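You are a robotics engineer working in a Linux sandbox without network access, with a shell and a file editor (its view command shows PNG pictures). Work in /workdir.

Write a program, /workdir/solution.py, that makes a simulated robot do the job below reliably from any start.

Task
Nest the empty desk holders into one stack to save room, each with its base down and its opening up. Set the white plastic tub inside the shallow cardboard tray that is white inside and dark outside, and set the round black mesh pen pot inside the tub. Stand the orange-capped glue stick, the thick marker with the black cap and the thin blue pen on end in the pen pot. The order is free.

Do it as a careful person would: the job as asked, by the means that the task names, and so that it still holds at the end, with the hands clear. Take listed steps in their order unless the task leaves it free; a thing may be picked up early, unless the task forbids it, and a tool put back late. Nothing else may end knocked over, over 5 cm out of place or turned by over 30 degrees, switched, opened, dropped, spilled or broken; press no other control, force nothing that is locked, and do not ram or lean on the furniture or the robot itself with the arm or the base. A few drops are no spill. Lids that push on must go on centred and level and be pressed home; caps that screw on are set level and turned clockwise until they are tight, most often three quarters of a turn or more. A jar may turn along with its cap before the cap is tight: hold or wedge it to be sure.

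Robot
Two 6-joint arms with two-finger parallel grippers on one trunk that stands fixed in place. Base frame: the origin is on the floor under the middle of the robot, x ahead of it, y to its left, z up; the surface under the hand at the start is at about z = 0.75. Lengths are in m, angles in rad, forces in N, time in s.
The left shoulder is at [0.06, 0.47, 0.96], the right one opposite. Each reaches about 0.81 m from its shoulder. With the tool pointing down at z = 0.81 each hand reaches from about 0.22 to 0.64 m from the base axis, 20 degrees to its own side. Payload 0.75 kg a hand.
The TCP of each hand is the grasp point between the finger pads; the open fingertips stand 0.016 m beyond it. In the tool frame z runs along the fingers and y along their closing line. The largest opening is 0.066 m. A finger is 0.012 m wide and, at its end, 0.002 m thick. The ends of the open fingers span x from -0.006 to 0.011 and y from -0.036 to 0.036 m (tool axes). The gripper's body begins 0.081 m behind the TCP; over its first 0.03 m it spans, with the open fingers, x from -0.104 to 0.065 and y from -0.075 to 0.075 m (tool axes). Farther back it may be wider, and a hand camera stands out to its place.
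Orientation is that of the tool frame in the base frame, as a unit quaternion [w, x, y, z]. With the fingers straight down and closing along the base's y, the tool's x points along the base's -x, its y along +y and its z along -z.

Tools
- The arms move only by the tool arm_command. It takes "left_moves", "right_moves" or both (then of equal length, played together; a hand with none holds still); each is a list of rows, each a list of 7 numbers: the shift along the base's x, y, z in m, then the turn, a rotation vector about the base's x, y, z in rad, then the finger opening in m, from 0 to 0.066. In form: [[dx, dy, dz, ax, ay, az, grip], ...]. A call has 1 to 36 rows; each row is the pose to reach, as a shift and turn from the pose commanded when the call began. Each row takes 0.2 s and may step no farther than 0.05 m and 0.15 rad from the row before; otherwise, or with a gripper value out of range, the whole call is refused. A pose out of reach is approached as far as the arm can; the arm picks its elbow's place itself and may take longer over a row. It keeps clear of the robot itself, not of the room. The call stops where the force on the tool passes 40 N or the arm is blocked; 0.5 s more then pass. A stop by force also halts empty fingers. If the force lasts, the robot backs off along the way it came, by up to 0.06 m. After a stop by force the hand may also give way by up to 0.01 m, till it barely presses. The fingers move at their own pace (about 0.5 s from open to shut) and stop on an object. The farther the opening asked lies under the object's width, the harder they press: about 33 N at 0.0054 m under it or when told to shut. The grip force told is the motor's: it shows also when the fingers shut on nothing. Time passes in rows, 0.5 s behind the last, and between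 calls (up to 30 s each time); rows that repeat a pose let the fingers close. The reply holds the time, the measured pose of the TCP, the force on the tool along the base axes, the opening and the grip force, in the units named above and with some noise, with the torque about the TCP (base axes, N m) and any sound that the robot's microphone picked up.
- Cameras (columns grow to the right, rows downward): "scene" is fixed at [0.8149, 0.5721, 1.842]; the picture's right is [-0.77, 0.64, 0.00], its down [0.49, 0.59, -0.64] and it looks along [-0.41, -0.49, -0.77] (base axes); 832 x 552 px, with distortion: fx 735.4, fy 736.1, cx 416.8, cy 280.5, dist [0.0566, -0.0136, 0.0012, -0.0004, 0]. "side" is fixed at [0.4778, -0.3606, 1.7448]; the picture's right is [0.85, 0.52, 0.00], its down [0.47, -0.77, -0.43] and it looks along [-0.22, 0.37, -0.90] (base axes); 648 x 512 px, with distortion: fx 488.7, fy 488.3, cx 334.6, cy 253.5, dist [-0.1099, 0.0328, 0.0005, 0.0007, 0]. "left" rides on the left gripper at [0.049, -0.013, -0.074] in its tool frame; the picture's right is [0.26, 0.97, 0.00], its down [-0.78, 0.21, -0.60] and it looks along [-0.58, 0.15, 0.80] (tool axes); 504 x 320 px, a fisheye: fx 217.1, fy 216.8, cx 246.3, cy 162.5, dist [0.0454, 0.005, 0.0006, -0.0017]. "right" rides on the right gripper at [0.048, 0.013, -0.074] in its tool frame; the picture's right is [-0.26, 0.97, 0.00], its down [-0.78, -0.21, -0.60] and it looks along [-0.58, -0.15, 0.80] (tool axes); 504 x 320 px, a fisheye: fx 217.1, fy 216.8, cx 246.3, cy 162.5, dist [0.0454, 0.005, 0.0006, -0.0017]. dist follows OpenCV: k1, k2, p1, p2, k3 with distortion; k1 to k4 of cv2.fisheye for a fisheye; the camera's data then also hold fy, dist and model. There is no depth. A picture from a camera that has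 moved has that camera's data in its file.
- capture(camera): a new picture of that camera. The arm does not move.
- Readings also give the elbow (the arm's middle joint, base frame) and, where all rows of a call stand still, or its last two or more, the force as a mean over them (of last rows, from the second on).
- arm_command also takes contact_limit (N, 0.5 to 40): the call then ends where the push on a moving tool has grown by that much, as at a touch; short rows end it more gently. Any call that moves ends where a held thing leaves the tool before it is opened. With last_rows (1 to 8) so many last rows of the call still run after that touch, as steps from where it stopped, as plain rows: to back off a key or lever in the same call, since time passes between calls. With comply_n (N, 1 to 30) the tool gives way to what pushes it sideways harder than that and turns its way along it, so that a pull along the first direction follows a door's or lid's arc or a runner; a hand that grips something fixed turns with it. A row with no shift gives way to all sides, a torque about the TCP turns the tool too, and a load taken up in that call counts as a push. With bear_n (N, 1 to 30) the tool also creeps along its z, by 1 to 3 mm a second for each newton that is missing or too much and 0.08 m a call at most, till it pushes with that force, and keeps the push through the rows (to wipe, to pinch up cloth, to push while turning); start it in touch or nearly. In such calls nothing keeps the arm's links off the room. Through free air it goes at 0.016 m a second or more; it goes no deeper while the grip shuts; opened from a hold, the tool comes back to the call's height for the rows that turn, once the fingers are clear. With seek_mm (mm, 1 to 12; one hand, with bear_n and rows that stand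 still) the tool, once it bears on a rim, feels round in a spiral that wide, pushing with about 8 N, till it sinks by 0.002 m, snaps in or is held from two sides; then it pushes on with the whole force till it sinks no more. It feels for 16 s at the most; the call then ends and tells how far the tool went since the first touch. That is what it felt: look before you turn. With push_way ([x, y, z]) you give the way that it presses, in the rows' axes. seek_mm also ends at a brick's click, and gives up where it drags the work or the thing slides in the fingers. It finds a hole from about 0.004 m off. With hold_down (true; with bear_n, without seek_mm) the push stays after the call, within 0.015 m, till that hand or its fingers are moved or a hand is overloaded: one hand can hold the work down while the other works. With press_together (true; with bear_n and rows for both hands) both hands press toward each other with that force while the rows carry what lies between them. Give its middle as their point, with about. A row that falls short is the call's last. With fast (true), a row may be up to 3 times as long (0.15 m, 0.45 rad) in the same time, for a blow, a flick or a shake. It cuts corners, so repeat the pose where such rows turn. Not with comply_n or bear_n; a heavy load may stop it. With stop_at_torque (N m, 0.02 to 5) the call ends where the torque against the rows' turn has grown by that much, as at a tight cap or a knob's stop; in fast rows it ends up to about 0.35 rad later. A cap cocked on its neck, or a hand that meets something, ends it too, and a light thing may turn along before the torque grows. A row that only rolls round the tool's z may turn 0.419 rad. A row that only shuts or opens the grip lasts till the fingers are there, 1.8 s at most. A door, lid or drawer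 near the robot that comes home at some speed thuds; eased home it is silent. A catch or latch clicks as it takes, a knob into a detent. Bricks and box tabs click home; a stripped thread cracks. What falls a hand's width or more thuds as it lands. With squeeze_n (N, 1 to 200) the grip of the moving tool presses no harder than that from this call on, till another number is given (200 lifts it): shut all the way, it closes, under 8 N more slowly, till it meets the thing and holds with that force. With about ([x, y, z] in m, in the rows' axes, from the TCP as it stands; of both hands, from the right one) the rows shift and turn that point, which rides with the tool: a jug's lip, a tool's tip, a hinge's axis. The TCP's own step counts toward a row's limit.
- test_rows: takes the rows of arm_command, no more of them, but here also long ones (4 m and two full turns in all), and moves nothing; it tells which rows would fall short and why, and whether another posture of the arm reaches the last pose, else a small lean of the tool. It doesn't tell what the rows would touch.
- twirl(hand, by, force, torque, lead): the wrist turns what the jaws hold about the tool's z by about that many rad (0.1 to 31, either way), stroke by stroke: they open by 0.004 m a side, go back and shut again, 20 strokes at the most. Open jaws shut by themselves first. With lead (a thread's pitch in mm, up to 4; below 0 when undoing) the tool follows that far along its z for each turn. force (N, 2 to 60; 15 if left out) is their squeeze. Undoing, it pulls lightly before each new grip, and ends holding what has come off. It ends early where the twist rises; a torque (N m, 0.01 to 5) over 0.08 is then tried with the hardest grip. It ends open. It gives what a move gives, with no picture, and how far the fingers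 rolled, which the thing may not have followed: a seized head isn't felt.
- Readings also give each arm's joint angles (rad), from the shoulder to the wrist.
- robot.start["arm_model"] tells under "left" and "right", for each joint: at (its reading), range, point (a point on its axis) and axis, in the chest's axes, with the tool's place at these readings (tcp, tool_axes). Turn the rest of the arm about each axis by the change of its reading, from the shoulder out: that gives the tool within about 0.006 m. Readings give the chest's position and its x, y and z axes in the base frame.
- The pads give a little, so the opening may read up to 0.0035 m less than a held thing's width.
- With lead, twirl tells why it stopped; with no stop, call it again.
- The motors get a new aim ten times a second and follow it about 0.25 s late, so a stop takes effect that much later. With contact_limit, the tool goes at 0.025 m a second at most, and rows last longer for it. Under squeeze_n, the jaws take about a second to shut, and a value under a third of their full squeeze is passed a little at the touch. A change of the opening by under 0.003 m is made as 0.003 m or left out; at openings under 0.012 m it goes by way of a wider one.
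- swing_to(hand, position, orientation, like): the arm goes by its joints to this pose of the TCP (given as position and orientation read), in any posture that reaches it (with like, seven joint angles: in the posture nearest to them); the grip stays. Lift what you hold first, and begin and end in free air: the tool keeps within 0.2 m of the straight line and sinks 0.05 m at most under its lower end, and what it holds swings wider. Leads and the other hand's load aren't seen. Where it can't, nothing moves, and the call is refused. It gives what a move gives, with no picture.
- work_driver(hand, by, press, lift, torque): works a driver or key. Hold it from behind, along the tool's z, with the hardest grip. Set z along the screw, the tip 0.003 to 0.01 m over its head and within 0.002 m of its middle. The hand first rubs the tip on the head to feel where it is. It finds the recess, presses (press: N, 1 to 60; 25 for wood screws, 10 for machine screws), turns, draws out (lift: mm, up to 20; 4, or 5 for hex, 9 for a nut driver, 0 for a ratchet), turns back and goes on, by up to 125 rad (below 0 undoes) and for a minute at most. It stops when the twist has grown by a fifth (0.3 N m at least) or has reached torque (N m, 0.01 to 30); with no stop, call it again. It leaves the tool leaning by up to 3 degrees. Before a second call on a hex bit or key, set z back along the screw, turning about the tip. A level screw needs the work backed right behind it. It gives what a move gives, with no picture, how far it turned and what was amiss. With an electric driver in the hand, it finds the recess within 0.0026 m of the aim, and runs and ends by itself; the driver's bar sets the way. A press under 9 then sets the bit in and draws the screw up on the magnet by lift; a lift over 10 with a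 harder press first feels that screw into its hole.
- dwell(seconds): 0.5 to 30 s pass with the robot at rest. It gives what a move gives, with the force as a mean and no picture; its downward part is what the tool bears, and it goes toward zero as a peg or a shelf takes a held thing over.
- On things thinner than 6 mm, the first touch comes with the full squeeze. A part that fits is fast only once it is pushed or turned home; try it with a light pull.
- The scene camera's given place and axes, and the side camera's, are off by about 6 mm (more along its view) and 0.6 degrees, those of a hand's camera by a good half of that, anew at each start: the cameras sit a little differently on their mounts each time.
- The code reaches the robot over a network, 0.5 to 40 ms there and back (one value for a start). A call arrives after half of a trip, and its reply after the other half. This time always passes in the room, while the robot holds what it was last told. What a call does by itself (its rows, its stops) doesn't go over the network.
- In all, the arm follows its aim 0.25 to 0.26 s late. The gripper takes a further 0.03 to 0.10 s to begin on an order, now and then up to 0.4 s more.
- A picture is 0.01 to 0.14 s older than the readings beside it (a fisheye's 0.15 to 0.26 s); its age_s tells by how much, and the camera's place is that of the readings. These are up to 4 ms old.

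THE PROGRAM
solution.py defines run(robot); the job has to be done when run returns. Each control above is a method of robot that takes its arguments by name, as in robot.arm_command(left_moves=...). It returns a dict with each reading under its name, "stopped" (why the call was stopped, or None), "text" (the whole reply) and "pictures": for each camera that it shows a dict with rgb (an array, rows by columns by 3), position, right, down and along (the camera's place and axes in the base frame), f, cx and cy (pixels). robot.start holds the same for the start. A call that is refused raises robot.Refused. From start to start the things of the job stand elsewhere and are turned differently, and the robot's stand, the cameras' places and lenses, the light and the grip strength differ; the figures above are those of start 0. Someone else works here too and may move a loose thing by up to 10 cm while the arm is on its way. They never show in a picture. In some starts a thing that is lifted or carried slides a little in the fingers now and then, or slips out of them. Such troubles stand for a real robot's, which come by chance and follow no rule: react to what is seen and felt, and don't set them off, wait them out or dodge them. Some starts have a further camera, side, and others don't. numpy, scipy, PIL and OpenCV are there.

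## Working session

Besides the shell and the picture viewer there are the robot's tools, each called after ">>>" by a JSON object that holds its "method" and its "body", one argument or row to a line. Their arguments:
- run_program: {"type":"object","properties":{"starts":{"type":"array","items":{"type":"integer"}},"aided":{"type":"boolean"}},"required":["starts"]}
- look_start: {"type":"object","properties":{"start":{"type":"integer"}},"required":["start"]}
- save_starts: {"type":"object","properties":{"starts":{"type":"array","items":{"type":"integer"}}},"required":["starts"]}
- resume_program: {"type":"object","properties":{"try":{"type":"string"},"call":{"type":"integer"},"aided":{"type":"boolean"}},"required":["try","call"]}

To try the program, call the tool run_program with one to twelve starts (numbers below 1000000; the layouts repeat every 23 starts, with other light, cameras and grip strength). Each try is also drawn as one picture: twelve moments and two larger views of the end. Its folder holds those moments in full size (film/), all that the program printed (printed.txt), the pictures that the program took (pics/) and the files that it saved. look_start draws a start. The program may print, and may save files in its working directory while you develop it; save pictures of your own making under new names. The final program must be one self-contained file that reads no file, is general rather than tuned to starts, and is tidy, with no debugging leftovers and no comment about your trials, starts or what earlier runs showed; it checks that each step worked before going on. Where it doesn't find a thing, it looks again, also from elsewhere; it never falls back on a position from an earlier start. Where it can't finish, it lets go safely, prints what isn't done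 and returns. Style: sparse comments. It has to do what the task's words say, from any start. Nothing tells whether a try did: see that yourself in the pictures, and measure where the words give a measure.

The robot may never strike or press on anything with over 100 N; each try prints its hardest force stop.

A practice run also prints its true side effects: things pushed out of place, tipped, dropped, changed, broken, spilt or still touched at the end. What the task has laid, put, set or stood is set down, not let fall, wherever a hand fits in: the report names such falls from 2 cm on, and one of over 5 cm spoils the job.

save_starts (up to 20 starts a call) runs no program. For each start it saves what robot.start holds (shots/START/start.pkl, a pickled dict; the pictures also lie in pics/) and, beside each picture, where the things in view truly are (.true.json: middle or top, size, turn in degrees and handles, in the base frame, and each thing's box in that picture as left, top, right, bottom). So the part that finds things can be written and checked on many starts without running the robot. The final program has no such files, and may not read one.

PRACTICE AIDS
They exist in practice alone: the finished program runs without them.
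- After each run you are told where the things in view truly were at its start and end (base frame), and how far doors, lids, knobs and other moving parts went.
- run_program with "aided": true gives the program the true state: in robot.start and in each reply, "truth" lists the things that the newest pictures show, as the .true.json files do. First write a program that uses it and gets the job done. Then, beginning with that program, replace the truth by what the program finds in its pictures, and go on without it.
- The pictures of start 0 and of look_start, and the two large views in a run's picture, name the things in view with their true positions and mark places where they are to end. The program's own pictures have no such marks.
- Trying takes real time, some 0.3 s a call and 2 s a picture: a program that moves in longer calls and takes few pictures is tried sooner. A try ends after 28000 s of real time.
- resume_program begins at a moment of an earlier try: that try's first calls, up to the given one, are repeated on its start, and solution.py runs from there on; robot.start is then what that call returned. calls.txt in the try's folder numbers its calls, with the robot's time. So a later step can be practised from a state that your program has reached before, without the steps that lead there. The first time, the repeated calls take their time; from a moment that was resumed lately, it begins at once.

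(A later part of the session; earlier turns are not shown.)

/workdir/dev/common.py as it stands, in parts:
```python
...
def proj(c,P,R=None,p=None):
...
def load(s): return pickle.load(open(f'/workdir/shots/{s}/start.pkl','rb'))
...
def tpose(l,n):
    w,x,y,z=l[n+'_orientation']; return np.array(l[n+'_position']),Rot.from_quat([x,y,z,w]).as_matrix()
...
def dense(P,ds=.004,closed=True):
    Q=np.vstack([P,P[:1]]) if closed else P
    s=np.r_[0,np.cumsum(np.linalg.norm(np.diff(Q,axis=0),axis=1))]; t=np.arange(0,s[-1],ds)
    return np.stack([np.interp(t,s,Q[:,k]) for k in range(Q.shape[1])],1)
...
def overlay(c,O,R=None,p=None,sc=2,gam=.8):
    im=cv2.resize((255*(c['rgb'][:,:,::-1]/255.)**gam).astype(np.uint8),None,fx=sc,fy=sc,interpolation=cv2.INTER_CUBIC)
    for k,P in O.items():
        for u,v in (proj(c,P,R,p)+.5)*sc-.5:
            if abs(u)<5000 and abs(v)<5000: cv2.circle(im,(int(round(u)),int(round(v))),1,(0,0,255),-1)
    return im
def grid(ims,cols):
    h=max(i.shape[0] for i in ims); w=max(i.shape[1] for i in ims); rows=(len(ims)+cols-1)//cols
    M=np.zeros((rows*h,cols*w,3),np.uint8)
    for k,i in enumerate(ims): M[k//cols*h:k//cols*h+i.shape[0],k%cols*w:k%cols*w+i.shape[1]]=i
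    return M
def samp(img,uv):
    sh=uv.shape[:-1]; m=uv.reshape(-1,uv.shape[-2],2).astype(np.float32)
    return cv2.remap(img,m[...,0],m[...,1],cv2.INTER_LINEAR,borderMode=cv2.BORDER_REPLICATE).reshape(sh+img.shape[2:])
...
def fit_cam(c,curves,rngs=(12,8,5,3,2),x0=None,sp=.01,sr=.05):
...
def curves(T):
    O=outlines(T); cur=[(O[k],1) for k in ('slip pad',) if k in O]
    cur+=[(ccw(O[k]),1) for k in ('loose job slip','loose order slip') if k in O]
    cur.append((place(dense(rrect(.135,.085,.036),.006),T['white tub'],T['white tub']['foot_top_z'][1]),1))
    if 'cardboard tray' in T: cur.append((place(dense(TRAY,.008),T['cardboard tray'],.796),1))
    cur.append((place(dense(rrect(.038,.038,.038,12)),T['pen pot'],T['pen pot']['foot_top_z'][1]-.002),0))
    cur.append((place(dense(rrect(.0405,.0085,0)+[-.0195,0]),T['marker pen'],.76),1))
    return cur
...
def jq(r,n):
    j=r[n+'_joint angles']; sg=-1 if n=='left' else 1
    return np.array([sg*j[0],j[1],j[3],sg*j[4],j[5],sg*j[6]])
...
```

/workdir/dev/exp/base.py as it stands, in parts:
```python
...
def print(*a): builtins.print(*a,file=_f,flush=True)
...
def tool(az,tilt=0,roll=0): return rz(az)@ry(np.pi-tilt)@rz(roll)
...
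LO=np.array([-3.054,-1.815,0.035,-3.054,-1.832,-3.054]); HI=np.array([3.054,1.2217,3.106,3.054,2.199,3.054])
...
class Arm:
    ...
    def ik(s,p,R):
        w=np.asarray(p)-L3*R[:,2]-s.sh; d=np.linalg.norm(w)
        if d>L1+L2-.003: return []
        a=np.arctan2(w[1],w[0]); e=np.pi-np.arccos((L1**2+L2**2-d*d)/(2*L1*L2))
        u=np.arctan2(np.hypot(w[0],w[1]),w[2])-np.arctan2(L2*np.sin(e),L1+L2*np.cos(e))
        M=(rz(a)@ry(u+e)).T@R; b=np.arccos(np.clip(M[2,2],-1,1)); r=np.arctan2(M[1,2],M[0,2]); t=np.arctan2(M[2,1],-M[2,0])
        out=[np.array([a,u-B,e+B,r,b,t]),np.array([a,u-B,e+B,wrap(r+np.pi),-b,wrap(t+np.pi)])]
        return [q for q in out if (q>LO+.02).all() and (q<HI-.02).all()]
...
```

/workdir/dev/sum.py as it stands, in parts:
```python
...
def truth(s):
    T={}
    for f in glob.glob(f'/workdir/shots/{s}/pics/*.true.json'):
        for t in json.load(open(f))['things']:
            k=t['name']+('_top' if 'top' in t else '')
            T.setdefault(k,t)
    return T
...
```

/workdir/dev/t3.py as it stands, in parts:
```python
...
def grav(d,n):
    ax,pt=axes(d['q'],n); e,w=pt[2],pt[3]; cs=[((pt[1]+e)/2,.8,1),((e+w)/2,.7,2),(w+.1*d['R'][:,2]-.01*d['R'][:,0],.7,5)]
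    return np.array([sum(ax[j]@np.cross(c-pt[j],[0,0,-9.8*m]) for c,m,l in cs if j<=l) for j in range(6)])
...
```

View /workdir/start0/pics/000_scene.png

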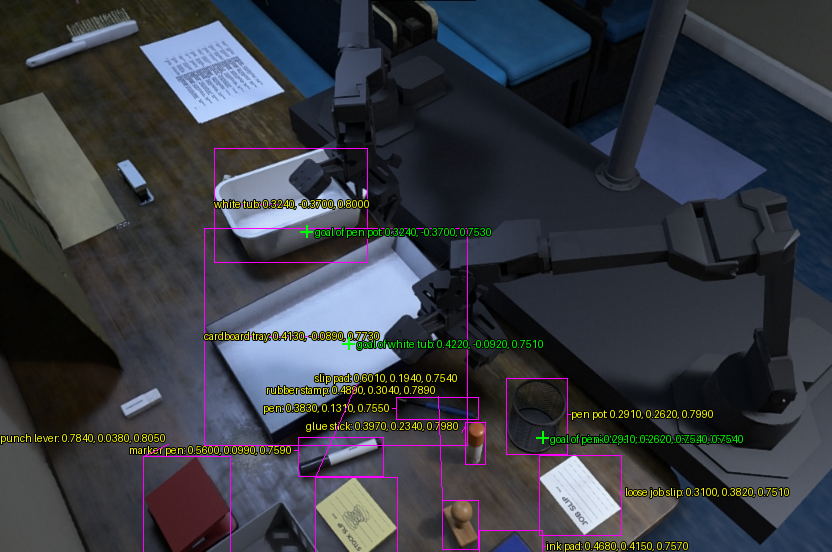

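View /workdir/start0/pics/000_side.png

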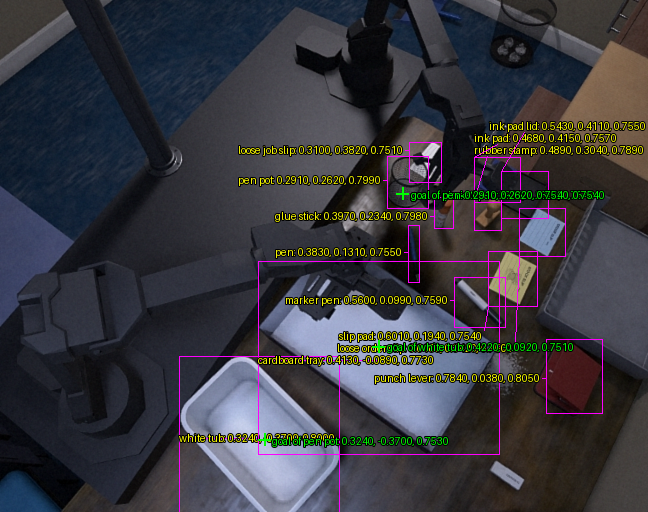

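```bash
cd /workdir && cat dev/sum.py && cat dev/t5.py && cat dev/t3.py && cat dev/exp/e2.py && cat runs/005_start7/dbg.txt | cut -c1-220 | head -70
```

```text
import json,pickle,glob,sys,os
import numpy as np
def truth(s):
    T={}
    for f in glob.glob(f'/workdir/shots/{s}/pics/*.true.json'):
        for t in json.load(open(f))['things']:
            k=t['name']+('_top' if 'top' in t else '')
            T.setdefault(k,t)
    return T
if __name__=='__main__':
  for s in range(40):
    T=truth(s); d=pickle.load(open(f'shots/{s}/start.pkl','rb'))
    print(s,{c:p['rgb'].shape[:2] for c,p in d['pictures'].items()}, d['pictures']['scene']['position'], d['pictures'].get('side',{}).get('position'), d['chest position'])
    for k in ['cardboard tray','white tub','pen pot','glue stick','marker pen','pen']:
        t=T.get(k)
        if t: print('    ',k,t['centre'],t['size'],t['yaw'],t['tilt'],t['foot_top_z'])
        else: print('    ',k,'MISSING')
    print('     others',[k for k in T if k not in ['cardboard tray','white tub','pen pot','glue stick','marker pen','pen'] and '_top' not in k])
from common import *
sys.path.insert(0,'exp'); from base import Arm,tool
from t3 import axes
class Lg: last=None
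def series(run,n,upto=999):
    L=pickle.load(open(f'/workdir/runs/{run}/log.pkl','rb')); out=[]
    for nm,kw,r in L[:upto]:
        if n+'_moves' in kw:
            if r['stopped']: break
            out.append((np.array(kw[n+'_moves'])[-1],r))
    return L[0][2],out
for run,n in [('005_start7','left'),('004_start3','left'),('004_start13','left'),('004_start20','right'),('004_start24','right'),('004_start4','left')]:
    st,S=series(run,n); a=Arm(None,n,Lg)
    tau=[];JJ=[]
    for row,r in S:
        ax,pt=axes(jq(r,n),n); o,_=tpose(r,n); J=np.vstack([np.cross(ax,o-pt).T,ax.T]); JJ.append(J); tau.append(-J.T@np.r_[r[n+'_ft_force'],r[n+'_wrist_torque']])
    tau=np.array(tau)
    def errs(x):
        p,R=tpose(st,n); p=p+x[:3]; R=Rot.from_rotvec(x[3:6]).as_matrix()@tool(0); E=[]
        for (row,r),J in zip(S,JJ):
            p=p+row[:3]; R=Rot.from_rotvec(row[3:6]).as_matrix()@R; o,Rm=tpose(r,n)
            E.append(np.r_[p-o,Rot.from_matrix(R@Rm.T).as_rotvec()])
        return np.array(E)
    def res(x): return ((errs(x)-np.array([J@(t*x[6:12]+x[12:]) for J,t in zip(JJ,tau)]))*[1e3,1e3,1e3,300,300,300]).ravel()
    r=least_squares(lambda x:np.r_[res(x),x[12:]*100,x[3:6]*300],np.zeros(18),loss='soft_l1'); x=r.x
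    print(run,n,'p0',(x[:3]*1e3).round(1),np.degrees(x[3:6]).round(2),'deg/Nm',np.degrees(x[6:12]).round(3),'sag',np.degrees(x[12:]).round(2),'res',abs(res(x).reshape(-1,6)).mean(0).round(2))
    print('    tau pct',np.percentile(tau,10,axis=0).round(2),np.percentile(tau,90,axis=0).round(2))
    if run=='005_start7':
        E=errs(x); 
        for k in range(0,16): print(tau[k].round(2),np.degrees(np.linalg.solve(JJ[k],E[k])).round(2))
from common import *
sys.path.insert(0,'exp'); from base import rx,ry,rz,L1,L2,L3,B
data=pickle.load(open('caldata.pkl','rb'))
def axes(q,n):
    sh=np.array([.06,.47 if n=='left' else -.47,.96]); A=rz(q[0]); F=A@ry(q[1]+q[2]); G=F@rz(q[3]); R=G@ry(q[4])
    e=sh+L1*(A@ry(q[1]+B))[:,2]; w=e+L2*F[:,2]
    return np.array([[0,0,1],A[:,1],A[:,1],F[:,2],G[:,1],R[:,2]]),np.array([sh,sh,e,w,w,w])
def grav(d,n):
    ax,pt=axes(d['q'],n); e,w=pt[2],pt[3]; cs=[((pt[1]+e)/2,.8,1),((e+w)/2,.7,2),(w+.1*d['R'][:,2]-.01*d['R'][:,0],.7,5)]
    return np.array([sum(ax[j]@np.cross(c-pt[j],[0,0,-9.8*m]) for c,m,l in cs if j<=l) for j in range(6)])
def design(d,n):
    ax,pt=axes(d['q'],n); J=np.vstack([ax.T,np.cross(ax,d['pc']-pt).T])
    M=np.zeros((6,6)); M[:3,:3]=d['R']; M[3:,3:]=d['R']
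    Tt=np.zeros((6,3)); Tt[:3]=d['R']; Tt[3:]=np.cross(d['R'].T,d['pc']-d['o']).T
    g=grav(d,n)
    return dict(J=J,M=M,S=(J*g)[:,1:5],Bk=(J*np.sign(g))[:,3:5],T=Tt,W=np.vstack([np.zeros((3,3)),np.eye(3)]))
pri=dict(J=[.02]*3+[.04]*3,M=[.006]*3+[.003]*3,S=[.003,.003,.02,.02],Bk=[.01]*2,T=[.05]*3,W=[.005]*3)
if __name__=='__main__':
  for keys in (['J','M'],['J','M','T'],['J','M','S'],['J','M','S','T'],['J','M','S','W'],['J','M','S','Bk']):
    tot=[];print(keys)
    for (s,n),ds in data.items():
        A=np.vstack([np.hstack([design(d,n)[k] for k in keys]) for d in ds]); y=np.concatenate([d['x'] for d in ds]); w=1/np.concatenate([np.hypot(d['sd'],[.002]*3+[.001]*3) for d in ds]); p=np.concatenate([pri[k] for k in keys])
        r=least_squares(lambda x:np.r_[(A@x-y)*w,x/p],np.zeros(len(p)),loss='soft_l1',x_scale=p); x=r.x; e=(A@x-y).reshape(-1,6); tot.append(e)
        if keys in(['J','M','S'],): print(s,n,len(ds),np.degrees(x[:9]).round(1),(x[9:12]*1e3).round(1),np.degrees(x[12:]).round(2),'res',np.degrees(np.median(abs(e[:,:3]))).round(2),(np.median(abs(e[:,3:]))*1e3).round(1))
    e=np.vstack(tot); print('   rms',np.degrees(np.percentile(abs(e[:,:3]),[50,90],axis=0)).round(2).ravel(),(np.percentile(abs(e[:,3:]),[50,90],axis=0)*1e3).round(1).ravel())
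def run(robot):
    g=Log(robot); L=Arm(robot,'left',g); R=Arm(robot,'right',g)
    try:
        R.joint([.3,-.5,1.05],tool(0))
        for p,az,t,ro in [([.3,.33,1.05],0,-10,0),([.3,.1,1.05],-20,0,0),([.4,.3,1.0],0,-25,0),([.42,.3,1.0],0,0,80),([.38,.3,.95],-60,30,20),([.42,.15,.95],-60,45,0),([.42,.1,1.0],-50,20,150),([.45,.25,.95],0,30,160),([.5,.3,.95],0,0,-150),([.42,.3,1.0],0,0,-80),([.4,.3,.95],90,35,0),([.4,.25,.92],-20,25,0),([.27,.24,.93],0,0,0),([.3,.3,1.1],0,0,0)]:
            if L.joint(p,tool(D(az),D(t),D(ro))): r=g.cap('left')
        L.joint([.3,.5,1.05],tool(0))
        for p,az,t,ro in [([.3,-.3,1.1],0,-10,0),([.3,-.1,1.05],20,0,0),([.33,-.3,.95],0,0,0),([.42,-.25,1.05],0,0,-80),([.4,-.15,1.0],60,30,0),([.42,-.1,1.0],50,30,-150),([.42,-.2,1.05],0,0,80),([.33,-.1,.98],0,15,0),([.3,-.2,1.1],40,0,0)]:
            if R.joint(p,tool(D(az),D(t),D(ro))): r=g.cap('right')
        R.joint([.3,-.55,1.05],tool(0)); g.cap('scene')
        if 'side' in robot.start['pictures']: g.cap('side')
    finally: g.save()
left joint [0.33 0.36 0.9 ] err [ 0.3 -0.6 -0.1] [0.1146 1.0313 0.2292] q [-0.386 -0.052  2.197 -0.005  1.014 -0.386] F [14.0, -6.6, -0.7] None
left grip 0.02 0.0196 0.0 [14.4, -5.7, -1.3]
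cmd [ 0.  0. -4.] moved [-0.6  0.1 -1.9] dq [ 0.11  0.    0.52 -0.11 -0.63  0.  ] z 0.8976 [10.2, -4.6, -1.6] None 3.9
cmd [ 0.  0. -4.] moved [ 0.8 -0.2 -1.4] dq [ 0.11 -0.11  0.23 -0.17 -0.8   0.23] z 0.8962 [7.3, -4.0, 3.0] None 4.6
cmd [ 0.  0. -4.] moved [ 1.  -0.2 -1.2] dq [ 0.    0.    0.29  0.   -0.8   0.06] z 0.895 [3.2, -2.7, 6.5] None 5.3
cmd [ 0.  0. -4.] moved [-0.7  0.4 -2.6] dq [ 0.    0.    0.57  0.   -0.8   0.  ] z 0.8924 [2.5, -0.6, 7.9] None 6.1
cmd [0. 0. 4.] moved [-1.2  0.5  0. ] dq [0.   0.   0.   0.   0.29 0.  ] z 0.8924 [0.3, 0.1, -0.1] None 6.8
cmd [0. 0. 4.] moved [-2.3  1.1  0.1] dq [0.   0.   0.   0.   0.74 0.  ] z 0.8925 [-1.7, -1.2, -5.3] None 7.6
cmd [0. 0. 4.] moved [-2.3  0.7  0.4] dq [ 0.    0.11 -0.06  0.    0.86  0.  ] z 0.8929 [-3.1, 0.6, -9.0] None 8.3
cmd [0. 0. 4.] moved [0.  0.6 2.5] dq [ 0.11 -0.11 -0.4   0.    0.92  0.11] z 0.8954 [-0.9, -0.5, -11.5] None 9.0
cmd [ 0.  0. -4.] moved [ 1.6 -0.8  0. ] dq [ 0.   0.   0.   0.  -0.4  0. ] z 0.8954 [2.5, -0.9, -3.6] None 9.8
cmd [ 0.  0. -4.] moved [ 2.9 -1.3  0.2] dq [ 0.   -0.06  0.    0.   -0.97  0.  ] z 0.8956 [5.0, -1.1, 2.5] None 10.5
cmd [ 0.  0. -4.] moved [ 0.9 -0.3 -1.2] dq [ 0.    0.    0.17  0.   -0.74  0.  ] z 0.8944 [4.0, -2.2, 5.3] None 11.3
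cmd [ 0.  0. -4.] moved [ 0.3  0.  -2.7] dq [ 0.    0.06  0.52  0.   -0.97  0.  ] z 0.8917 [1.7, -0.7, 7.6] None 12.0
cmd [0 0 0] moved [ 0.   0.  -0.1] dq [0.   0.11 0.   0.   0.   0.  ] z 0.8916 [1.6, -0.8, 7.8] None 12.8
cmd [ 0.  0. 16.] moved [-6.5  2.8  3. ] dq [ 0.   -0.17 -0.4   0.    2.92  0.  ] z 0.8946 [-1.3, 0.1, -10.6] None 13.5
cmd [-4.  0.  0.] moved [ 0.2 -1.1  2.7] dq [-0.11 -0.63  0.    0.    0.06 -0.11] z 0.8973 [9.8, -2.2, -6.5] None 14.2
cmd [-4.  0.  0.] moved [-1.6 -0.7  2.1] dq [-0.29 -0.57  0.17  0.    0.   -0.17] z 0.8994 [14.6, -4.1, -3.4] None 15.0
cmd [-4.  0.  0.] moved [-4.4  0.2  0.7] dq [-0.34 -0.92  0.8   0.   -0.06 -0.29] z 0.9001 [14.2, -5.2, -3.0] None 15.7
cmd [-4.  0.  0.] moved [-4.1 -0.5 -0.5] dq [-0.4  -0.52  0.69  0.06  0.   -0.63] z 0.8996 [14.3, -4.9, -2.8] None 16.7
cmd [4. 0. 0.] moved [-0.1 -0.2  0.3] dq [-0.06 -0.06  0.    0.11  0.   -0.11] z 0.8999 [0.1, -2.1, -4.3] None 17.4
cmd [4. 0. 0.] moved [2.7 0.7 2. ] dq [ 0.29  0.   -0.4   0.    0.06  0.23] z 0.9019 [-8.4, 2.1, -5.7] None 18.1
cmd [4. 0. 0.] moved [ 4.2 -0.8  2.3] dq [ 0.17  0.17 -0.69  0.    0.11  0.17] z 0.9042 [-13.8, 4.4, -1.9] None 18.9
cmd [4. 0. 0.] moved [ 4.2  0.6 -0.3] dq [ 0.4   0.57 -0.57  0.    0.    0.4 ] z 0.9039 [-12.8, 4.4, -1.8] None 19.6
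cmd [-4.  0.  0.] moved [0.2 0.  0. ] dq [ 0.    0.   -0.11  0.    0.    0.11] z 0.9039 [-0.5, 1.6, -0.3] None 20.4
cmd [-4.  0.  0.] moved [-2.4 -0.8 -1.1] dq [-0.29  0.    0.29  0.   -0.11 -0.17] z 0.9028 [10.6, -3.2, -1.2] None 21.1
cmd [-4.  0.  0.] moved [-5.1  0.3 -2.9] dq [-0.4  -0.06  0.8   0.    0.   -0.4 ] z 0.8999 [15.0, -5.0, -2.0] None 21.9
cmd [-4.  0.  0.] moved [-4.8  0.5 -0.6] dq [-0.17 -0.63  0.8   0.    0.   -0.34] z 0.8993 [14.1, -4.6, -2.3] None 22.6
cmd [0 0 0] moved [-0.2 -0.1  0. ] dq [-0.11  0.    0.    0.    0.    0.  ] z 0.8993 [14.4, -5.4, -0.5] None 23.3
cmd [16.  0.  0.] moved [12.3  0.   5. ] dq [ 0.97  0.69 -1.89  0.    0.11  0.92] z 0.9043 [-12.9, 3.6, -2.2] None 24.1
cmd [ 0. -4.  0.] moved [ 1.4 -2.8  0.1] dq [-0.4   0.34 -0.4   0.    0.   -0.4 ] z 0.9044 [-10.6, 5.7, -2.2] None 24.8
cmd [ 0. -4.  0.] moved [ 0.3 -3.4  0. ] dq [-0.57  0.29 -0.29  0.    0.   -0.57] z 0.9044 [-12.4, 5.3, -3.4] None 25.6
cmd [ 0. -4.  0.] moved [ 0.3 -3.9 -0.4] dq [-0.69  0.4  -0.4   0.    0.   -0.74] z 0.904 [-11.0, 6.9, -3.0] None 26.3
cmd [ 0. -4.  0.] moved [ 0.4 -4.1 -0.2] dq [-0.74  0.4  -0.4   0.    0.   -0.69] z 0.9038 [-11.2, 5.7, -1.8] None 27.1
cmd [0. 4. 0.] moved [ 0.9  1.9 -0.3] dq [0.4  0.   0.   0.   0.   0.29] z 0.9035 [-3.2, 0.1, -0.1] None 27.8
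cmd [0. 4. 0.] moved [1.2 2.6 0.1] dq [0.52 0.   0.   0.   0.   0.63] z 0.9036 [3.4, -3.3, 1.4] None 28.5
cmd [0. 4. 0.] moved [-0.3  3.9 -1.4] dq [0.69 0.11 0.29 0.   0.   0.69] z 0.9022 [8.2, -5.5, 0.9] None 29.3
cmd [0. 4. 0.] moved [ 0.8  4.1 -0.8] dq [0.8  0.   0.11 0.   0.   0.8 ] z 0.9014 [9.4, -4.8, 1.1] None 30.0
cmd [ 0. -4.  0.] moved [-1.1 -1.7 -0.1] dq [-0.29  0.    0.11  0.    0.   -0.29] z 0.9013 [3.7, 0.4, -0.6] None 30.8
cmd [ 0. -4.  0.] moved [-1.3 -3.1  0.3] dq [-0.69 -0.11  0.    0.    0.   -0.69] z 0.9016 [-2.0, 1.7, -2.5] None 31.5
cmd [ 0. -4.  0.] moved [-1.8 -4.2 -0.1] dq [-0.92  0.    0.    0.    0.   -0.92] z 0.9015 [-9.4, 5.1, -3.2] None 32.2
cmd [ 0. -4.  0.] moved [ 0.9 -4.5  2.4] dq [-0.69  0.   -0.52  0.    0.11 -0.69] z 0.9039 [-11.3, 7.1, -3.1] None 33.0
cmd [0 0 0] moved [ 0.  -0.1  0.1] dq [0. 0. 0. 0. 0. 0.] z 0.904 [-10.9, 6.0, -2.5] None 33.7
cmd [ 0. 16.  0.] moved [ 2.7 12.3 -2.3] dq [2.41 0.11 0.4  0.   0.   2.41] z 0.9017 [10.2, -5.0, 0.7] None 34.5
left line [0.33 0.37 0.83] err [-0.7  0.8  6. ] [-0.5729 -0.9167  0.2292] q [-0.349  0.066  2.327 -0.007  0.731 -0.346] F [2.5, -1.0, 7.6] None w 0.0196 0.1
left line [0.33 0.37 0.8 ] err [0.9 0.6 0.3] [-0.1146  0.     -0.2292] q [-0.349  0.185  2.334 -0.005  0.623 -0.34 ] F [4.1, -2.2, 7.5] None w 0.0196 0.1
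left line [0.33  0.37  0.785] err [0.8 0.4 0.1] [-0.1146  0.     -0.2292] q [-0.351  0.234  2.34  -0.005  0.567 -0.34 ] F [4.1, 0.3, 7.1] None w 0.0196 0.1
cmd [  0.   0. -40.] moved [  0.4  -1.  -19. ] dq [ 0.    3.67  0.23 -0.29 -4.01  0.46] z 0.7661 [2.0, -1.2, 4.1] stopped in row 6 (left hand): the force on the tool changed by as much as was asked; the commanded pose no
t: 39.6
left_position: [0.3312, 0.3694, 0.7661]
left_orientation: [0.001, 0.004, 1.0, -0.003]
left_ft_force: [2.0, -1.2, 4.1]
left_wrist_torque: [-0.13, -0.09, -0.12]
left_grip_width: 0.0194
left_gripper_force: 0.1
left_joint angles: [0.351, 0.298, 0.0, 2.344, 0.01, 0.497, 0.332]
left_elbow: [0.1961, 0.42, 1.2289]
right_position: [0.342, -0.0915, 1.0185]
right_orientation: [-0.004, -0.001, 1.0, -0.006]
right_ft_force: [7.1, 7.9, 5.6]
right_wrist_torque: [-0.45, 0.22, -0.01]
right_grip_width: 0.066
right_gripper_force: 0.0
right_joint angles: [0.93, 0.414, 0.0, 1.133, 0.002, 1.611, 0.929]
right
cmd [0 0 0] moved [0. 0. 0.] dq [0. 0. 0. 0. 0. 0.] z 0.7661 [2.2, -2.1, 3.3] None 40.4
cmd [0. 0. 3.] moved [-0.1  0.1  0.1] dq [0.   0.   0.   0.   0.11 0.  ] z 0.7662 [5.5, -2.3, -7.3] None 41.1
cmd [0. 0. 3.] moved [-2.3  1.   0.3] dq [ 0.   -0.06  0.    0.    0.8   0.  ] z 0.7665 [6.3, -2.9, -11.0] None 41.9
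cmd [0. 0. 3.] moved [-1.   0.8  2.7] dq [ 0.   -0.52  0.    0.17  0.8  -0.17] z 0.7692 [3.7, -1.1, -11.6] None 42.6
cmd [0. 0. 3.] moved [ 0.  -0.2  3. ] dq [ 0.   -0.57  0.    0.    0.63  0.  ] z 0.7722 [4.7, -1.5, -12.3] None 43.4
```

```bash
cd /workdir/dev && cat > t6.py <<'E'
from common import *
sys.path.insert(0,'exp'); import base; from base import Arm,tool
from t3 import axes,grav
class Lg: last=None
def series(run,n,upto=999):
    L=pickle.load(open(f'/workdir/runs/{run}/log.pkl','rb')); out=[]
    for nm,kw,r in L[:upto]:
        if n+'_moves' in kw:
            if r['stopped']: print(r['stopped']); break
            out.append((np.array(kw[n+'_moves']),r))
    return L[0][2],out
base.LO[:]=-9; base.HI[:]=9
for run in ['005_start7','003_start2','004_start3','004_start13','004_start20','004_start24','004_start4','004_start7']:
  for n in ('left','right'):
    st,S=series(run,n); a=Arm(None,n,Lg)
    if len(S)<5: continue
    G=np.array([grav(dict(q=jq(r,n),R=tpose(r,n)[1]),n) for _,r in S]); Q=np.array([jq(r,n) for _,r in S])
    def cmds(x):
        p,R=tpose(st,n); p=p+x[:3]; R=tool(0); C=[]; q=jq(st,n)
        for rows,r in S:
            c=[]
            for row in rows:
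                s=a.ik(p+row[:3],Rot.from_rotvec(row[3:6]).as_matrix()@R)
                if s: q=min(s,key=lambda u:abs(u-q).sum())
                c.append(q)
            p=p+row[:3]; R=Rot.from_rotvec(row[3:6]).as_matrix()@R; C.append(np.array(c))
        return C
    cache={}
    def res(x):
        k=tuple(x[:3])
        if k not in cache: cache[k]=cmds(x)
        q=jq(st,n); E=[]
        for c,g,qm in zip(cache[k],G,Q):
            d=x[3:9]+x[15:21]*abs(g); s=x[9:15]*g
            for u in c: q=np.clip(q,u+s-d,u+s+d)
            E.append(q-qm); q=qm
        return np.degrees(E)
    x0=np.r_[.003,0,.006,np.radians([.15,.8,.5,.2,.3,.2]),np.zeros(12)]
    r=least_squares(lambda x:np.r_[res(x).ravel(),x[9:15]*10,x[15:]*30],x0,loss='soft_l1',f_scale=.1,x_scale=.002,max_nfev=20); x=r.x
    print(run,n,len(S),'p0',(x[:3]*1e3).round(1),'d',np.degrees(x[3:9]).round(2),'sag',np.degrees(x[10:14]).round(2),'ld',np.degrees(x[16:20]).round(2),'res',abs(res(x)).mean(0).round(2),'g',G.mean(0)[1:5].round(1))
E
time python3 t6.py
```

```text
stopped in row 6 (left hand): the force on the tool changed by as much as was asked; the commanded pose now lies on the row's line, as far along as the tool got
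005_start7 left 47 p0 [-2.5  1.7  6. ] d [ 0.22 -0.74 -0.05  0.93  0.24  0.27] sag [ 0.31 -0.1  -0.   -0.12] ld [ 0.53  0.22 -0.   -0.01] res [0.06 0.05 0.09 0.02 0.05 0.09] g [ 3.3  2.6 -0.   0.1]
003_start2 left 22 p0 [-1.1  0.9  6.6] d [0.2  0.72 0.05 0.06 0.15 0.07] sag [ 0.25 -0.    0.   -0.17] ld [0.08 0.1  0.14 0.19] res [0.15 0.16 0.39 0.26 0.33 0.24] g [5.3 3.1 0.  0.1]
003_start2 right 6 p0 [ 0.5 -4.7  9.8] d [0.   0.75 0.47 0.28 0.43 0.03] sag [ 0.27  0.06  0.01 -0.03] ld [-0.05 -0.04  0.02  0.03] res [0.12 0.26 0.19 0.24 0.15 0.14] g [ 3.5  3.1 -0.2 -0. ]
004_start3 left 18 p0 [ 0.9 -0.4  5. ] d [0.11 0.68 0.3  0.15 0.28 0.28] sag [ 0.17  0.13 -0.28  0.52] ld [ 0.06  0.06 -0.05  0.04] res [0.09 0.13 0.24 0.25 0.31 0.27] g [ 4.7  3.  -0.   0.1]
004_start3 right 12 p0 [-2.1 -3.2 10.4] d [0.04 0.58 0.45 0.01 0.13 0.16] sag [ 0.27 -0.04 -0.02  0.13] ld [ 0.06 -0.08 -0.01 -0.01] res [0.17 0.13 0.26 0.4  0.39 0.3 ] g [ 4.6  3.1 -0.   0.1]
004_start13 left 18 p0 [ 1.  -0.5  4.3] d [ 0.16  0.46 -0.54  0.24  0.07  0.15] sag [ 0.24  0.04 -0.37 -0.07] ld [ 0.08  0.24 -0.09  0.05] res [0.15 0.19 0.24 0.24 0.28 0.3 ] g [ 4.7  3.  -0.   0. ]
004_start13 right 12 p0 [-0.6 -2.7 11.7] d [0.25 0.58 0.48 0.   0.08 0.35] sag [ 0.24  0.01 -0.    0.16] ld [ 0.06 -0.08  0.   -0.02] res [0.27 0.2  0.23 0.45 0.28 0.28] g [ 4.6  3.1 -0.   0.1]
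004_start20 left 18 p0 [ 3.1 -1.   6.6] d [ 0.15 -0.25  0.52  0.34  0.    0.09] sag [ 0.17  0.18 -0.86  0.64] ld [ 0.25 -0.04 -0.01  0.05] res [0.25 0.21 0.37 0.36 0.41 0.51] g [ 4.7  3.  -0.   0.1]
004_start20 right 12 p0 [-0.4 -1.9 10.6] d [0.21 0.12 0.38 0.01 0.06 0.38] sag [ 0.29 -0.03 -0.02  0.64] ld [ 0.15 -0.08 -0.   -0.01] res [0.15 0.27 0.35 0.35 0.3  0.22] g [ 4.6  3.1 -0.   0.1]
004_start24 left 18 p0 [-0.8  0.5  7.7] d [ 0.14  0.82 -0.83  0.05  0.37  0.14] sag [ 0.24  0.   -0.16  0.37] ld [ 0.04  0.44 -0.05 -0.  ] res [0.11 0.15 0.27 0.26 0.37 0.26] g [ 4.7  3.  -0.   0.1]
004_start24 right 12 p0 [ 1.3 -0.3  6.8] d [0.17 0.45 0.74 0.05 0.11 0.33] sag [ 0.21  0.06 -0.46  0.39] ld [ 0.08 -0.12 -0.04 -0.05] res [0.13 0.14 0.23 0.17 0.26 0.18] g [ 4.6  3.1 -0.   0.1]
004_start4 left 18 p0 [ 1.8 -1.   5.3] d [0.08 0.69 0.09 0.19 0.42 0.17] sag [ 0.18  0.12 -0.   -0.39] ld [ 0.05  0.18 -0.07 -0.07] res [0.19 0.18 0.33 0.22 0.26 0.28] g [ 4.7  3.  -0.   0. ]
004_start4 right 12 p0 [-0.6 -3.   8.1] d [ 0.12  0.55  0.45 -0.    0.28  0.19] sag [ 0.29 -0.07 -0.01  0.19] ld [ 0.07 -0.09  0.01 -0.02] res [0.13 0.22 0.3  0.49 0.45 0.29] g [ 4.6  3.1 -0.   0.1]
004_start7 left 18 p0 [-0.3  1.1  6.3] d [ 0.19  0.84 -0.97  0.13  0.45  0.28] sag [ 0.27  0.01 -0.52 -0.27] ld [ 0.05  0.49 -0.07 -0.04] res [0.15 0.18 0.27 0.22 0.35 0.3 ] g [ 4.7  3.  -0.   0. ]
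004_start7 right 12 p0 [ 0.  -2.5  9.7] d [ 0.17  0.64  0.49 -0.    0.26  0.36] sag [ 0.28  0.   -0.01  0.26] ld [ 0.06 -0.04  0.   -0.07] res [0.18 0.11 0.18 0.31 0.28 0.19] g [ 4.6  3.1 -0.   0.1]
real	0m7.404s
user	0m7.338s
sys	0m0.184s
```

```bash
cd /workdir/dev
cat > t7.py <<'E'
from common import *
ims=[]
for s,cam in [(0,'scene'),(0,'side'),(5,'scene'),(9,'scene')]:
    c=load(s)['pictures'][cam]
    O={'a':dense(np.array([[.18,-.62,.833],[.18,.62,.833],[-.3,.62,.833],[-.3,-.62,.833]]),.02)}
    ims.append(cv2.resize(overlay(c,O,sc=2,gam=.55),None,fx=.5,fy=.5,interpolation=cv2.INTER_AREA))
cv2.imwrite('../view/a.png',grid(ims,2))
for s in range(23):
    T=truth(s)
    print(s,*[f"{k[:6]}({T[k]['centre'][0]:.2f},{T[k]['centre'][1]:.2f},{T[k]['yaw']:.0f})" for k in ['cardboard tray','white tub','pen pot','glue stick','marker pen','pen','rubber stamp'] if k in T])
print({k:(t.get('size'),t.get('foot_top_z')) for k,t in truth(0).items() if '_top' not in k})
E
python3 t7.py; python3 t3.py | sed -n '/.J., .M., .S.\]/,/rms/p' | head -20
```

```text
0 cardbo(0.41,-0.09,-95) white (0.32,-0.37,-12) pen po(0.29,0.26,-107) glue s(0.40,0.23,26) marker(0.56,0.10,-18) pen(0.38,0.13,-55) rubber(0.49,0.30,-105)
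1 cardbo(0.41,-0.12,-97) white (0.31,-0.40,-2) pen po(0.28,0.21,-111) glue s(0.50,0.14,147) marker(0.57,0.05,0) pen(0.45,0.20,172) rubber(0.50,0.27,-107)
2 cardbo(0.46,0.06,-83) white (0.41,-0.20,9) pen po(0.27,0.24,-36) glue s(0.50,0.31,89) marker(0.53,0.25,-154) pen(0.40,0.36,27) rubber(0.46,0.46,-93)
3 cardbo(0.45,0.00,-90) white (0.36,-0.27,176) pen po(0.27,0.33,-174) glue s(0.56,0.17,4) marker(0.52,0.27,76) pen(0.40,0.33,-140) rubber(0.50,0.40,-100)
4 cardbo(0.43,-0.00,-93) white (0.50,-0.28,-176) pen po(0.25,0.30,-60) glue s(0.39,0.23,-90) marker(0.59,0.17,163) pen(0.42,0.36,78) rubber(0.50,0.39,-103)
5 cardbo(0.49,-0.00,-84) white (0.49,-0.20,-174) pen po(0.22,0.24,-62) glue s(0.34,0.15,-70) marker(0.61,0.22,-170) pen(0.35,0.28,116) rubber(0.49,0.40,-94)
6 cardbo(0.47,0.04,-87) white (0.46,-0.17,-177) pen po(0.28,0.24,-124) glue s(0.52,0.27,84) marker(0.53,0.21,21) pen(0.39,0.38,-5) rubber(0.49,0.43,-97)
7 cardbo(0.42,-0.03,-91) white (0.39,-0.23,179) pen po(0.36,0.25,-8) glue s(0.48,0.28,-54) marker(0.57,0.13,-7) pen(0.43,0.26,-91) rubber(0.47,0.37,-101)
8 cardbo(0.42,-0.03,-92) white (0.39,-0.23,178) pen po(0.30,0.27,-58) glue s(0.52,0.26,81) marker(0.52,0.15,19) pen(0.42,0.32,94) rubber(0.47,0.37,-102)
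9 cardbo(0.45,0.01,-92) white (0.42,-0.20,178) pen po(0.24,0.33,82) glue s(0.36,0.30,-109) marker(0.59,0.19,-22) pen(0.44,0.28,104) rubber(0.50,0.40,-102)
10 cardbo(0.43,0.00,89) white (0.41,-0.27,172) pen po(0.31,0.30,-100) glue s(0.39,0.26,73) marker(0.48,0.18,177) pen(0.51,0.27,-63) rubber(0.48,0.39,-101)
11 white (0.43,-0.35,-178) pen po(0.21,0.21,-90) glue s(0.31,0.16,-113) marker(0.54,0.10,-6) pen(0.34,0.28,-142) rubber(0.45,0.30,-98)
12 cardbo(0.43,-0.09,-92) white (0.40,-0.29,178) pen po(0.33,0.15,59) glue s(0.46,0.08,-10) marker(0.56,0.08,-5) pen(0.35,0.30,-123) rubber(0.49,0.30,-102)
13 cardbo(0.41,0.04,-83) white (0.47,-0.22,-163) pen po(0.22,0.35,-135) glue s(0.25,0.19,-126) marker(0.45,0.26,118) pen(0.40,0.37,-178) rubber(0.41,0.44,-93)
14 cardbo(0.45,-0.06,-90) white (0.42,-0.26,-180) pen po(0.24,0.19,-114) glue s(0.41,0.14,-137) marker(0.55,0.14,7) pen(0.43,0.23,-141) rubber(0.49,0.34,-100)
15 cardbo(0.50,-0.00,-92) white (0.49,-0.26,-12) pen po(0.26,0.24,-158) glue s(0.43,0.31,91) marker(0.63,0.16,174) pen(0.52,0.25,140) rubber(0.55,0.39,-102)
16 cardbo(0.48,0.01,-89) white (0.47,-0.26,163) pen po(0.38,0.23,176) glue s(0.42,0.32,21) marker(0.53,0.23,100) pen(0.48,0.34,88) rubber(0.53,0.41,-99)
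17 cardbo(0.42,-0.02,-91) white (0.43,-0.28,169) pen po(0.32,0.22,-112) glue s(0.45,0.17,-158) marker(0.57,0.17,-4) pen(0.33,0.32,-23) rubber(0.47,0.38,-101)
18 cardbo(0.55,-0.07,87) white (0.44,-0.33,172) pen po(0.28,0.14,-17) glue s(0.51,0.19,-176) marker(0.62,0.11,18) pen(0.46,0.24,-13) rubber(0.55,0.32,-104)
19 cardbo(0.42,-0.03,-90) white (0.41,-0.24,-180) pen po(0.34,0.18,-6) glue s(0.42,0.23,121) marker(0.56,0.15,7) pen(0.33,0.31,142) rubber(0.47,0.36,-100)
20 cardbo(0.49,-0.01,-89) white (0.47,-0.26,-11) pen po(0.24,0.25,-140) glue s(0.45,0.15,-154) marker(0.53,0.28,35) pen(0.39,0.34,84) rubber(0.53,0.39,-99)
21 cardbo(0.43,-0.03,-93) white (0.40,-0.23,177) pen po(0.28,0.29,-136) glue s(0.41,0.29,12) marker(0.55,0.13,-12) pen(0.46,0.22,3) rubber(0.50,0.36,-103)
22 white (0.30,-0.34,-7) pen po(0.33,0.16,20) glue s(0.52,0.25,-129) marker(0.55,0.14,-180) pen(0.34,0.31,154) rubber(0.47,0.34,-100)
{'white tub': ([0.27, 0.17, 0.1], [0.75, 0.85]), 'pen pot': ([0.08, 0.08, 0.098], [0.75, 0.848]), 'glue stick': ([0.025, 0.024, 0.097], [0.75, 0.847]), 'marker pen': ([0.135, 0.02, 0.018], [0.75, 0.768]), 'pen': ([0.142, 0.012, 0.01], [0.75, 0.76]), 'cardboard tray': ([0.262, 0.419, 0.046], [0.75, 0.796]), 'rubber stamp': ([0.062, 0.032, 0.078], [0.75, 0.828]), 'slip pad': ([0.105, 0.074, 0.008], [0.75, 0.758]), 'loose job slip': (None, None), 'ink pad': ([0.11, 0.072, 0.014], [0.75, 0.764]), 'ink pad lid': (None, None), 'loose order slip': (None, None), 'punch lever': (None, None)}
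['J', 'M', 'S']
2 right 5 [ 1.2 -1.9  1.1 -0.8 -2.7 -2.2  0.2  0.2 -0.1] [ 1.4  4.5 -1.8] [0.09 0.05 0.82 0.18] res 0.02 1.2
2 left 14 [-0.2 -1.   0.2 -0.4 -1.1 -1.1  0.1  0.4 -0. ] [ 1.4  1.8 -0.4] [0.04 0.11 1.4  1.23] res 0.19 1.3
13 right 8 [ 0.2  1.4 -0.7 -2.1  1.7 -4.5  0.  -0.2 -0. ] [-12.2  -3.2   4. ] [-0.13 -0.03  0.65  0.18] res 0.08 0.7
13 left 15 [ 1.2  2.7 -2.3 -0.6  3.1  0.6  0.1  0.  -0. ] [-2.9  4.  -2.2] [-0.17  0.01  0.05  0.17] res 0.12 1.1
20 right 10 [ 0.8  0.3 -0.2 -2.4 -0.4  1.5 -0.   0.1 -0. ] [-1.   4.5 -0.1] [-0.01 -0.03  0.08  0.32] res 0.09 0.6
20 left 15 [ 0.3  0.3 -0.1 -0.6  0.   1.2 -0.   0.5  0. ] [ 2.8  1.1 -4. ] [-0.   -0.03  0.37 -0.61] res 0.15 1.4
24 right 10 [-0.3 -0.5 -0.3  0.5  0.9 -0.4  0.2 -0.3  0. ] [ 4.3 -1.2 -2.6] [ 0.03 -0.01  0.33  0.54] res 0.09 0.7
24 left 13 [-0.4 -1.2  0.9 -0.3 -2.1  1.3  0.3  0.3  0. ] [-2.2  2.7  0.7] [0.05 0.06 1.04 0.16] res 0.12 1.4
3 right 9 [-1.9  0.4 -0.3  3.5  1.9 -0.8  0.1  0.2  0. ] [-3.5 -2.6  0.4] [-0.15 -0.02  0.14  0.63] res 0.23 0.5
3 left 15 [ 0.2  1.1 -1.4  0.6  1.9  0.4  0.3  0.3 -0. ] [-2.1  3.4 -1.9] [-0.01  0.03  0.    0.29] res 0.14 1.3
4 right 9 [-0.5  1.  -0.2  0.2  1.2 -0.7 -0.3 -0.1 -0. ] [-2.7  2.6 -0.4] [-0.15 -0.01 -0.05  0.79] res 0.1 0.6
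4 left 15 [-0.8  0.3 -0.6  2.3  0.1  0.8  0.3  0.1 -0. ] [ 1.1  2.7 -0.5] [ 0.04  0.03  0.1  -0.09] res 0.11 1.1
7 right 9 [ 0.1  1.1 -0.3 -1.2  1.3 -1.3 -0.   0.1 -0. ] [ 1.2  0.6 -3.5] [-0.14 -0.02 -0.55  0.29] res 0.15 1.1
7 left 15 [-1.5 -0.8  0.5  2.8 -2.2 -0.1  0.1 -0.2  0. ] [-2.7  0.3 -1.2] [0.08 0.05 0.98 0.04] res 0.14 0.9
   rms [0.11 0.13 0.11 0.48 0.67 0.41] [1.2 1.1 0.8 4.5 3.5 2.4]
```

View /workdir/view/a.png

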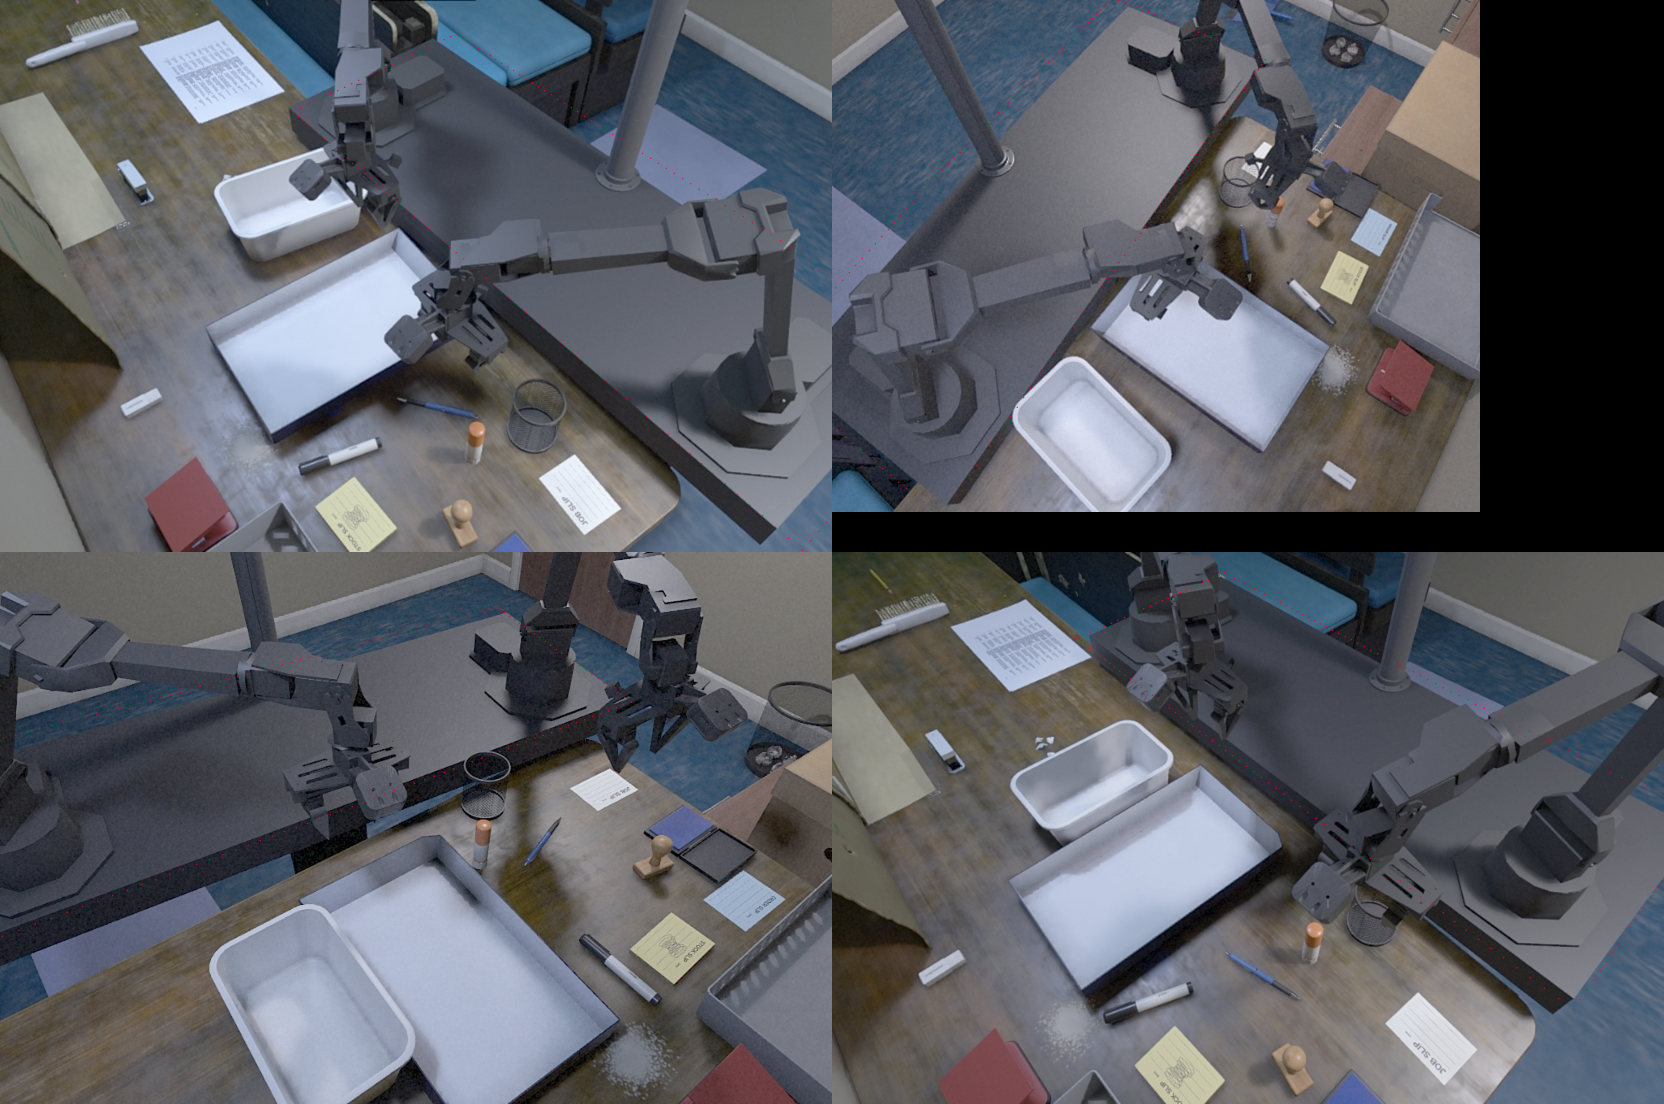

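```bash
cd /workdir/dev && cat > t8.py <<'E'
from common import *
xs=np.arange(.12,.23,.004); zs=np.arange(.74,.9,.004); ys=np.arange(-.3,.3,.01)
S=np.zeros((len(zs),len(xs))); n=0
for s in range(40):
  T=truth(s)
  for cam in('scene','side'):
    c=load(s)['pictures'][cam]
    x,(R,p),w,sd=fit_cam(c,curves(T),rngs=(8,5,3,2))
    if w<80: continue
    n+=1
    G=np.log(cv2.GaussianBlur(c['rgb'].astype(np.float32).mean(2),(0,0),.8)+8); M=np.hypot(cv2.Sobel(G,5,1,0),cv2.Sobel(G,5,0,1))
    Z,X,Y=np.meshgrid(zs,xs,ys,indexing='ij'); uv=proj(c,np.stack([X,Y,Z],-1),R,p)
    v=np.median(samp(M,uv),axis=2); S+=v/v.max()
print(n)
im=cv2.resize((S[::-1]/S.max()*255).astype(np.uint8),None,fx=16,fy=16,interpolation=cv2.INTER_NEAREST); cv2.imwrite('../view/a.png',im)
for k in np.argsort(-S.ravel())[:14]: print(zs[k//len(xs)].round(3),xs[k%len(xs)].round(3),S.ravel()[k].round(1))
print([ (s,truth(s)['pen pot']['centre']) for s in (5,11,13,14)])
E
python3 t8.py
```

```text
80
0.84 0.18 59.3
0.832 0.176 58.2
0.836 0.18 56.2
0.828 0.176 48.0
0.844 0.18 46.4
0.836 0.176 45.6
0.844 0.184 39.8
0.832 0.18 38.5
0.848 0.18 37.1
0.824 0.176 37.0
0.848 0.184 36.2
0.768 0.176 34.4
0.824 0.172 33.3
0.776 0.18 33.2
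[(5, [0.223, 0.237, 0.799]), (11, [0.214, 0.208, 0.799]), (13, [0.222, 0.354, 0.799]), (14, [0.239, 0.192, 0.799])]
```

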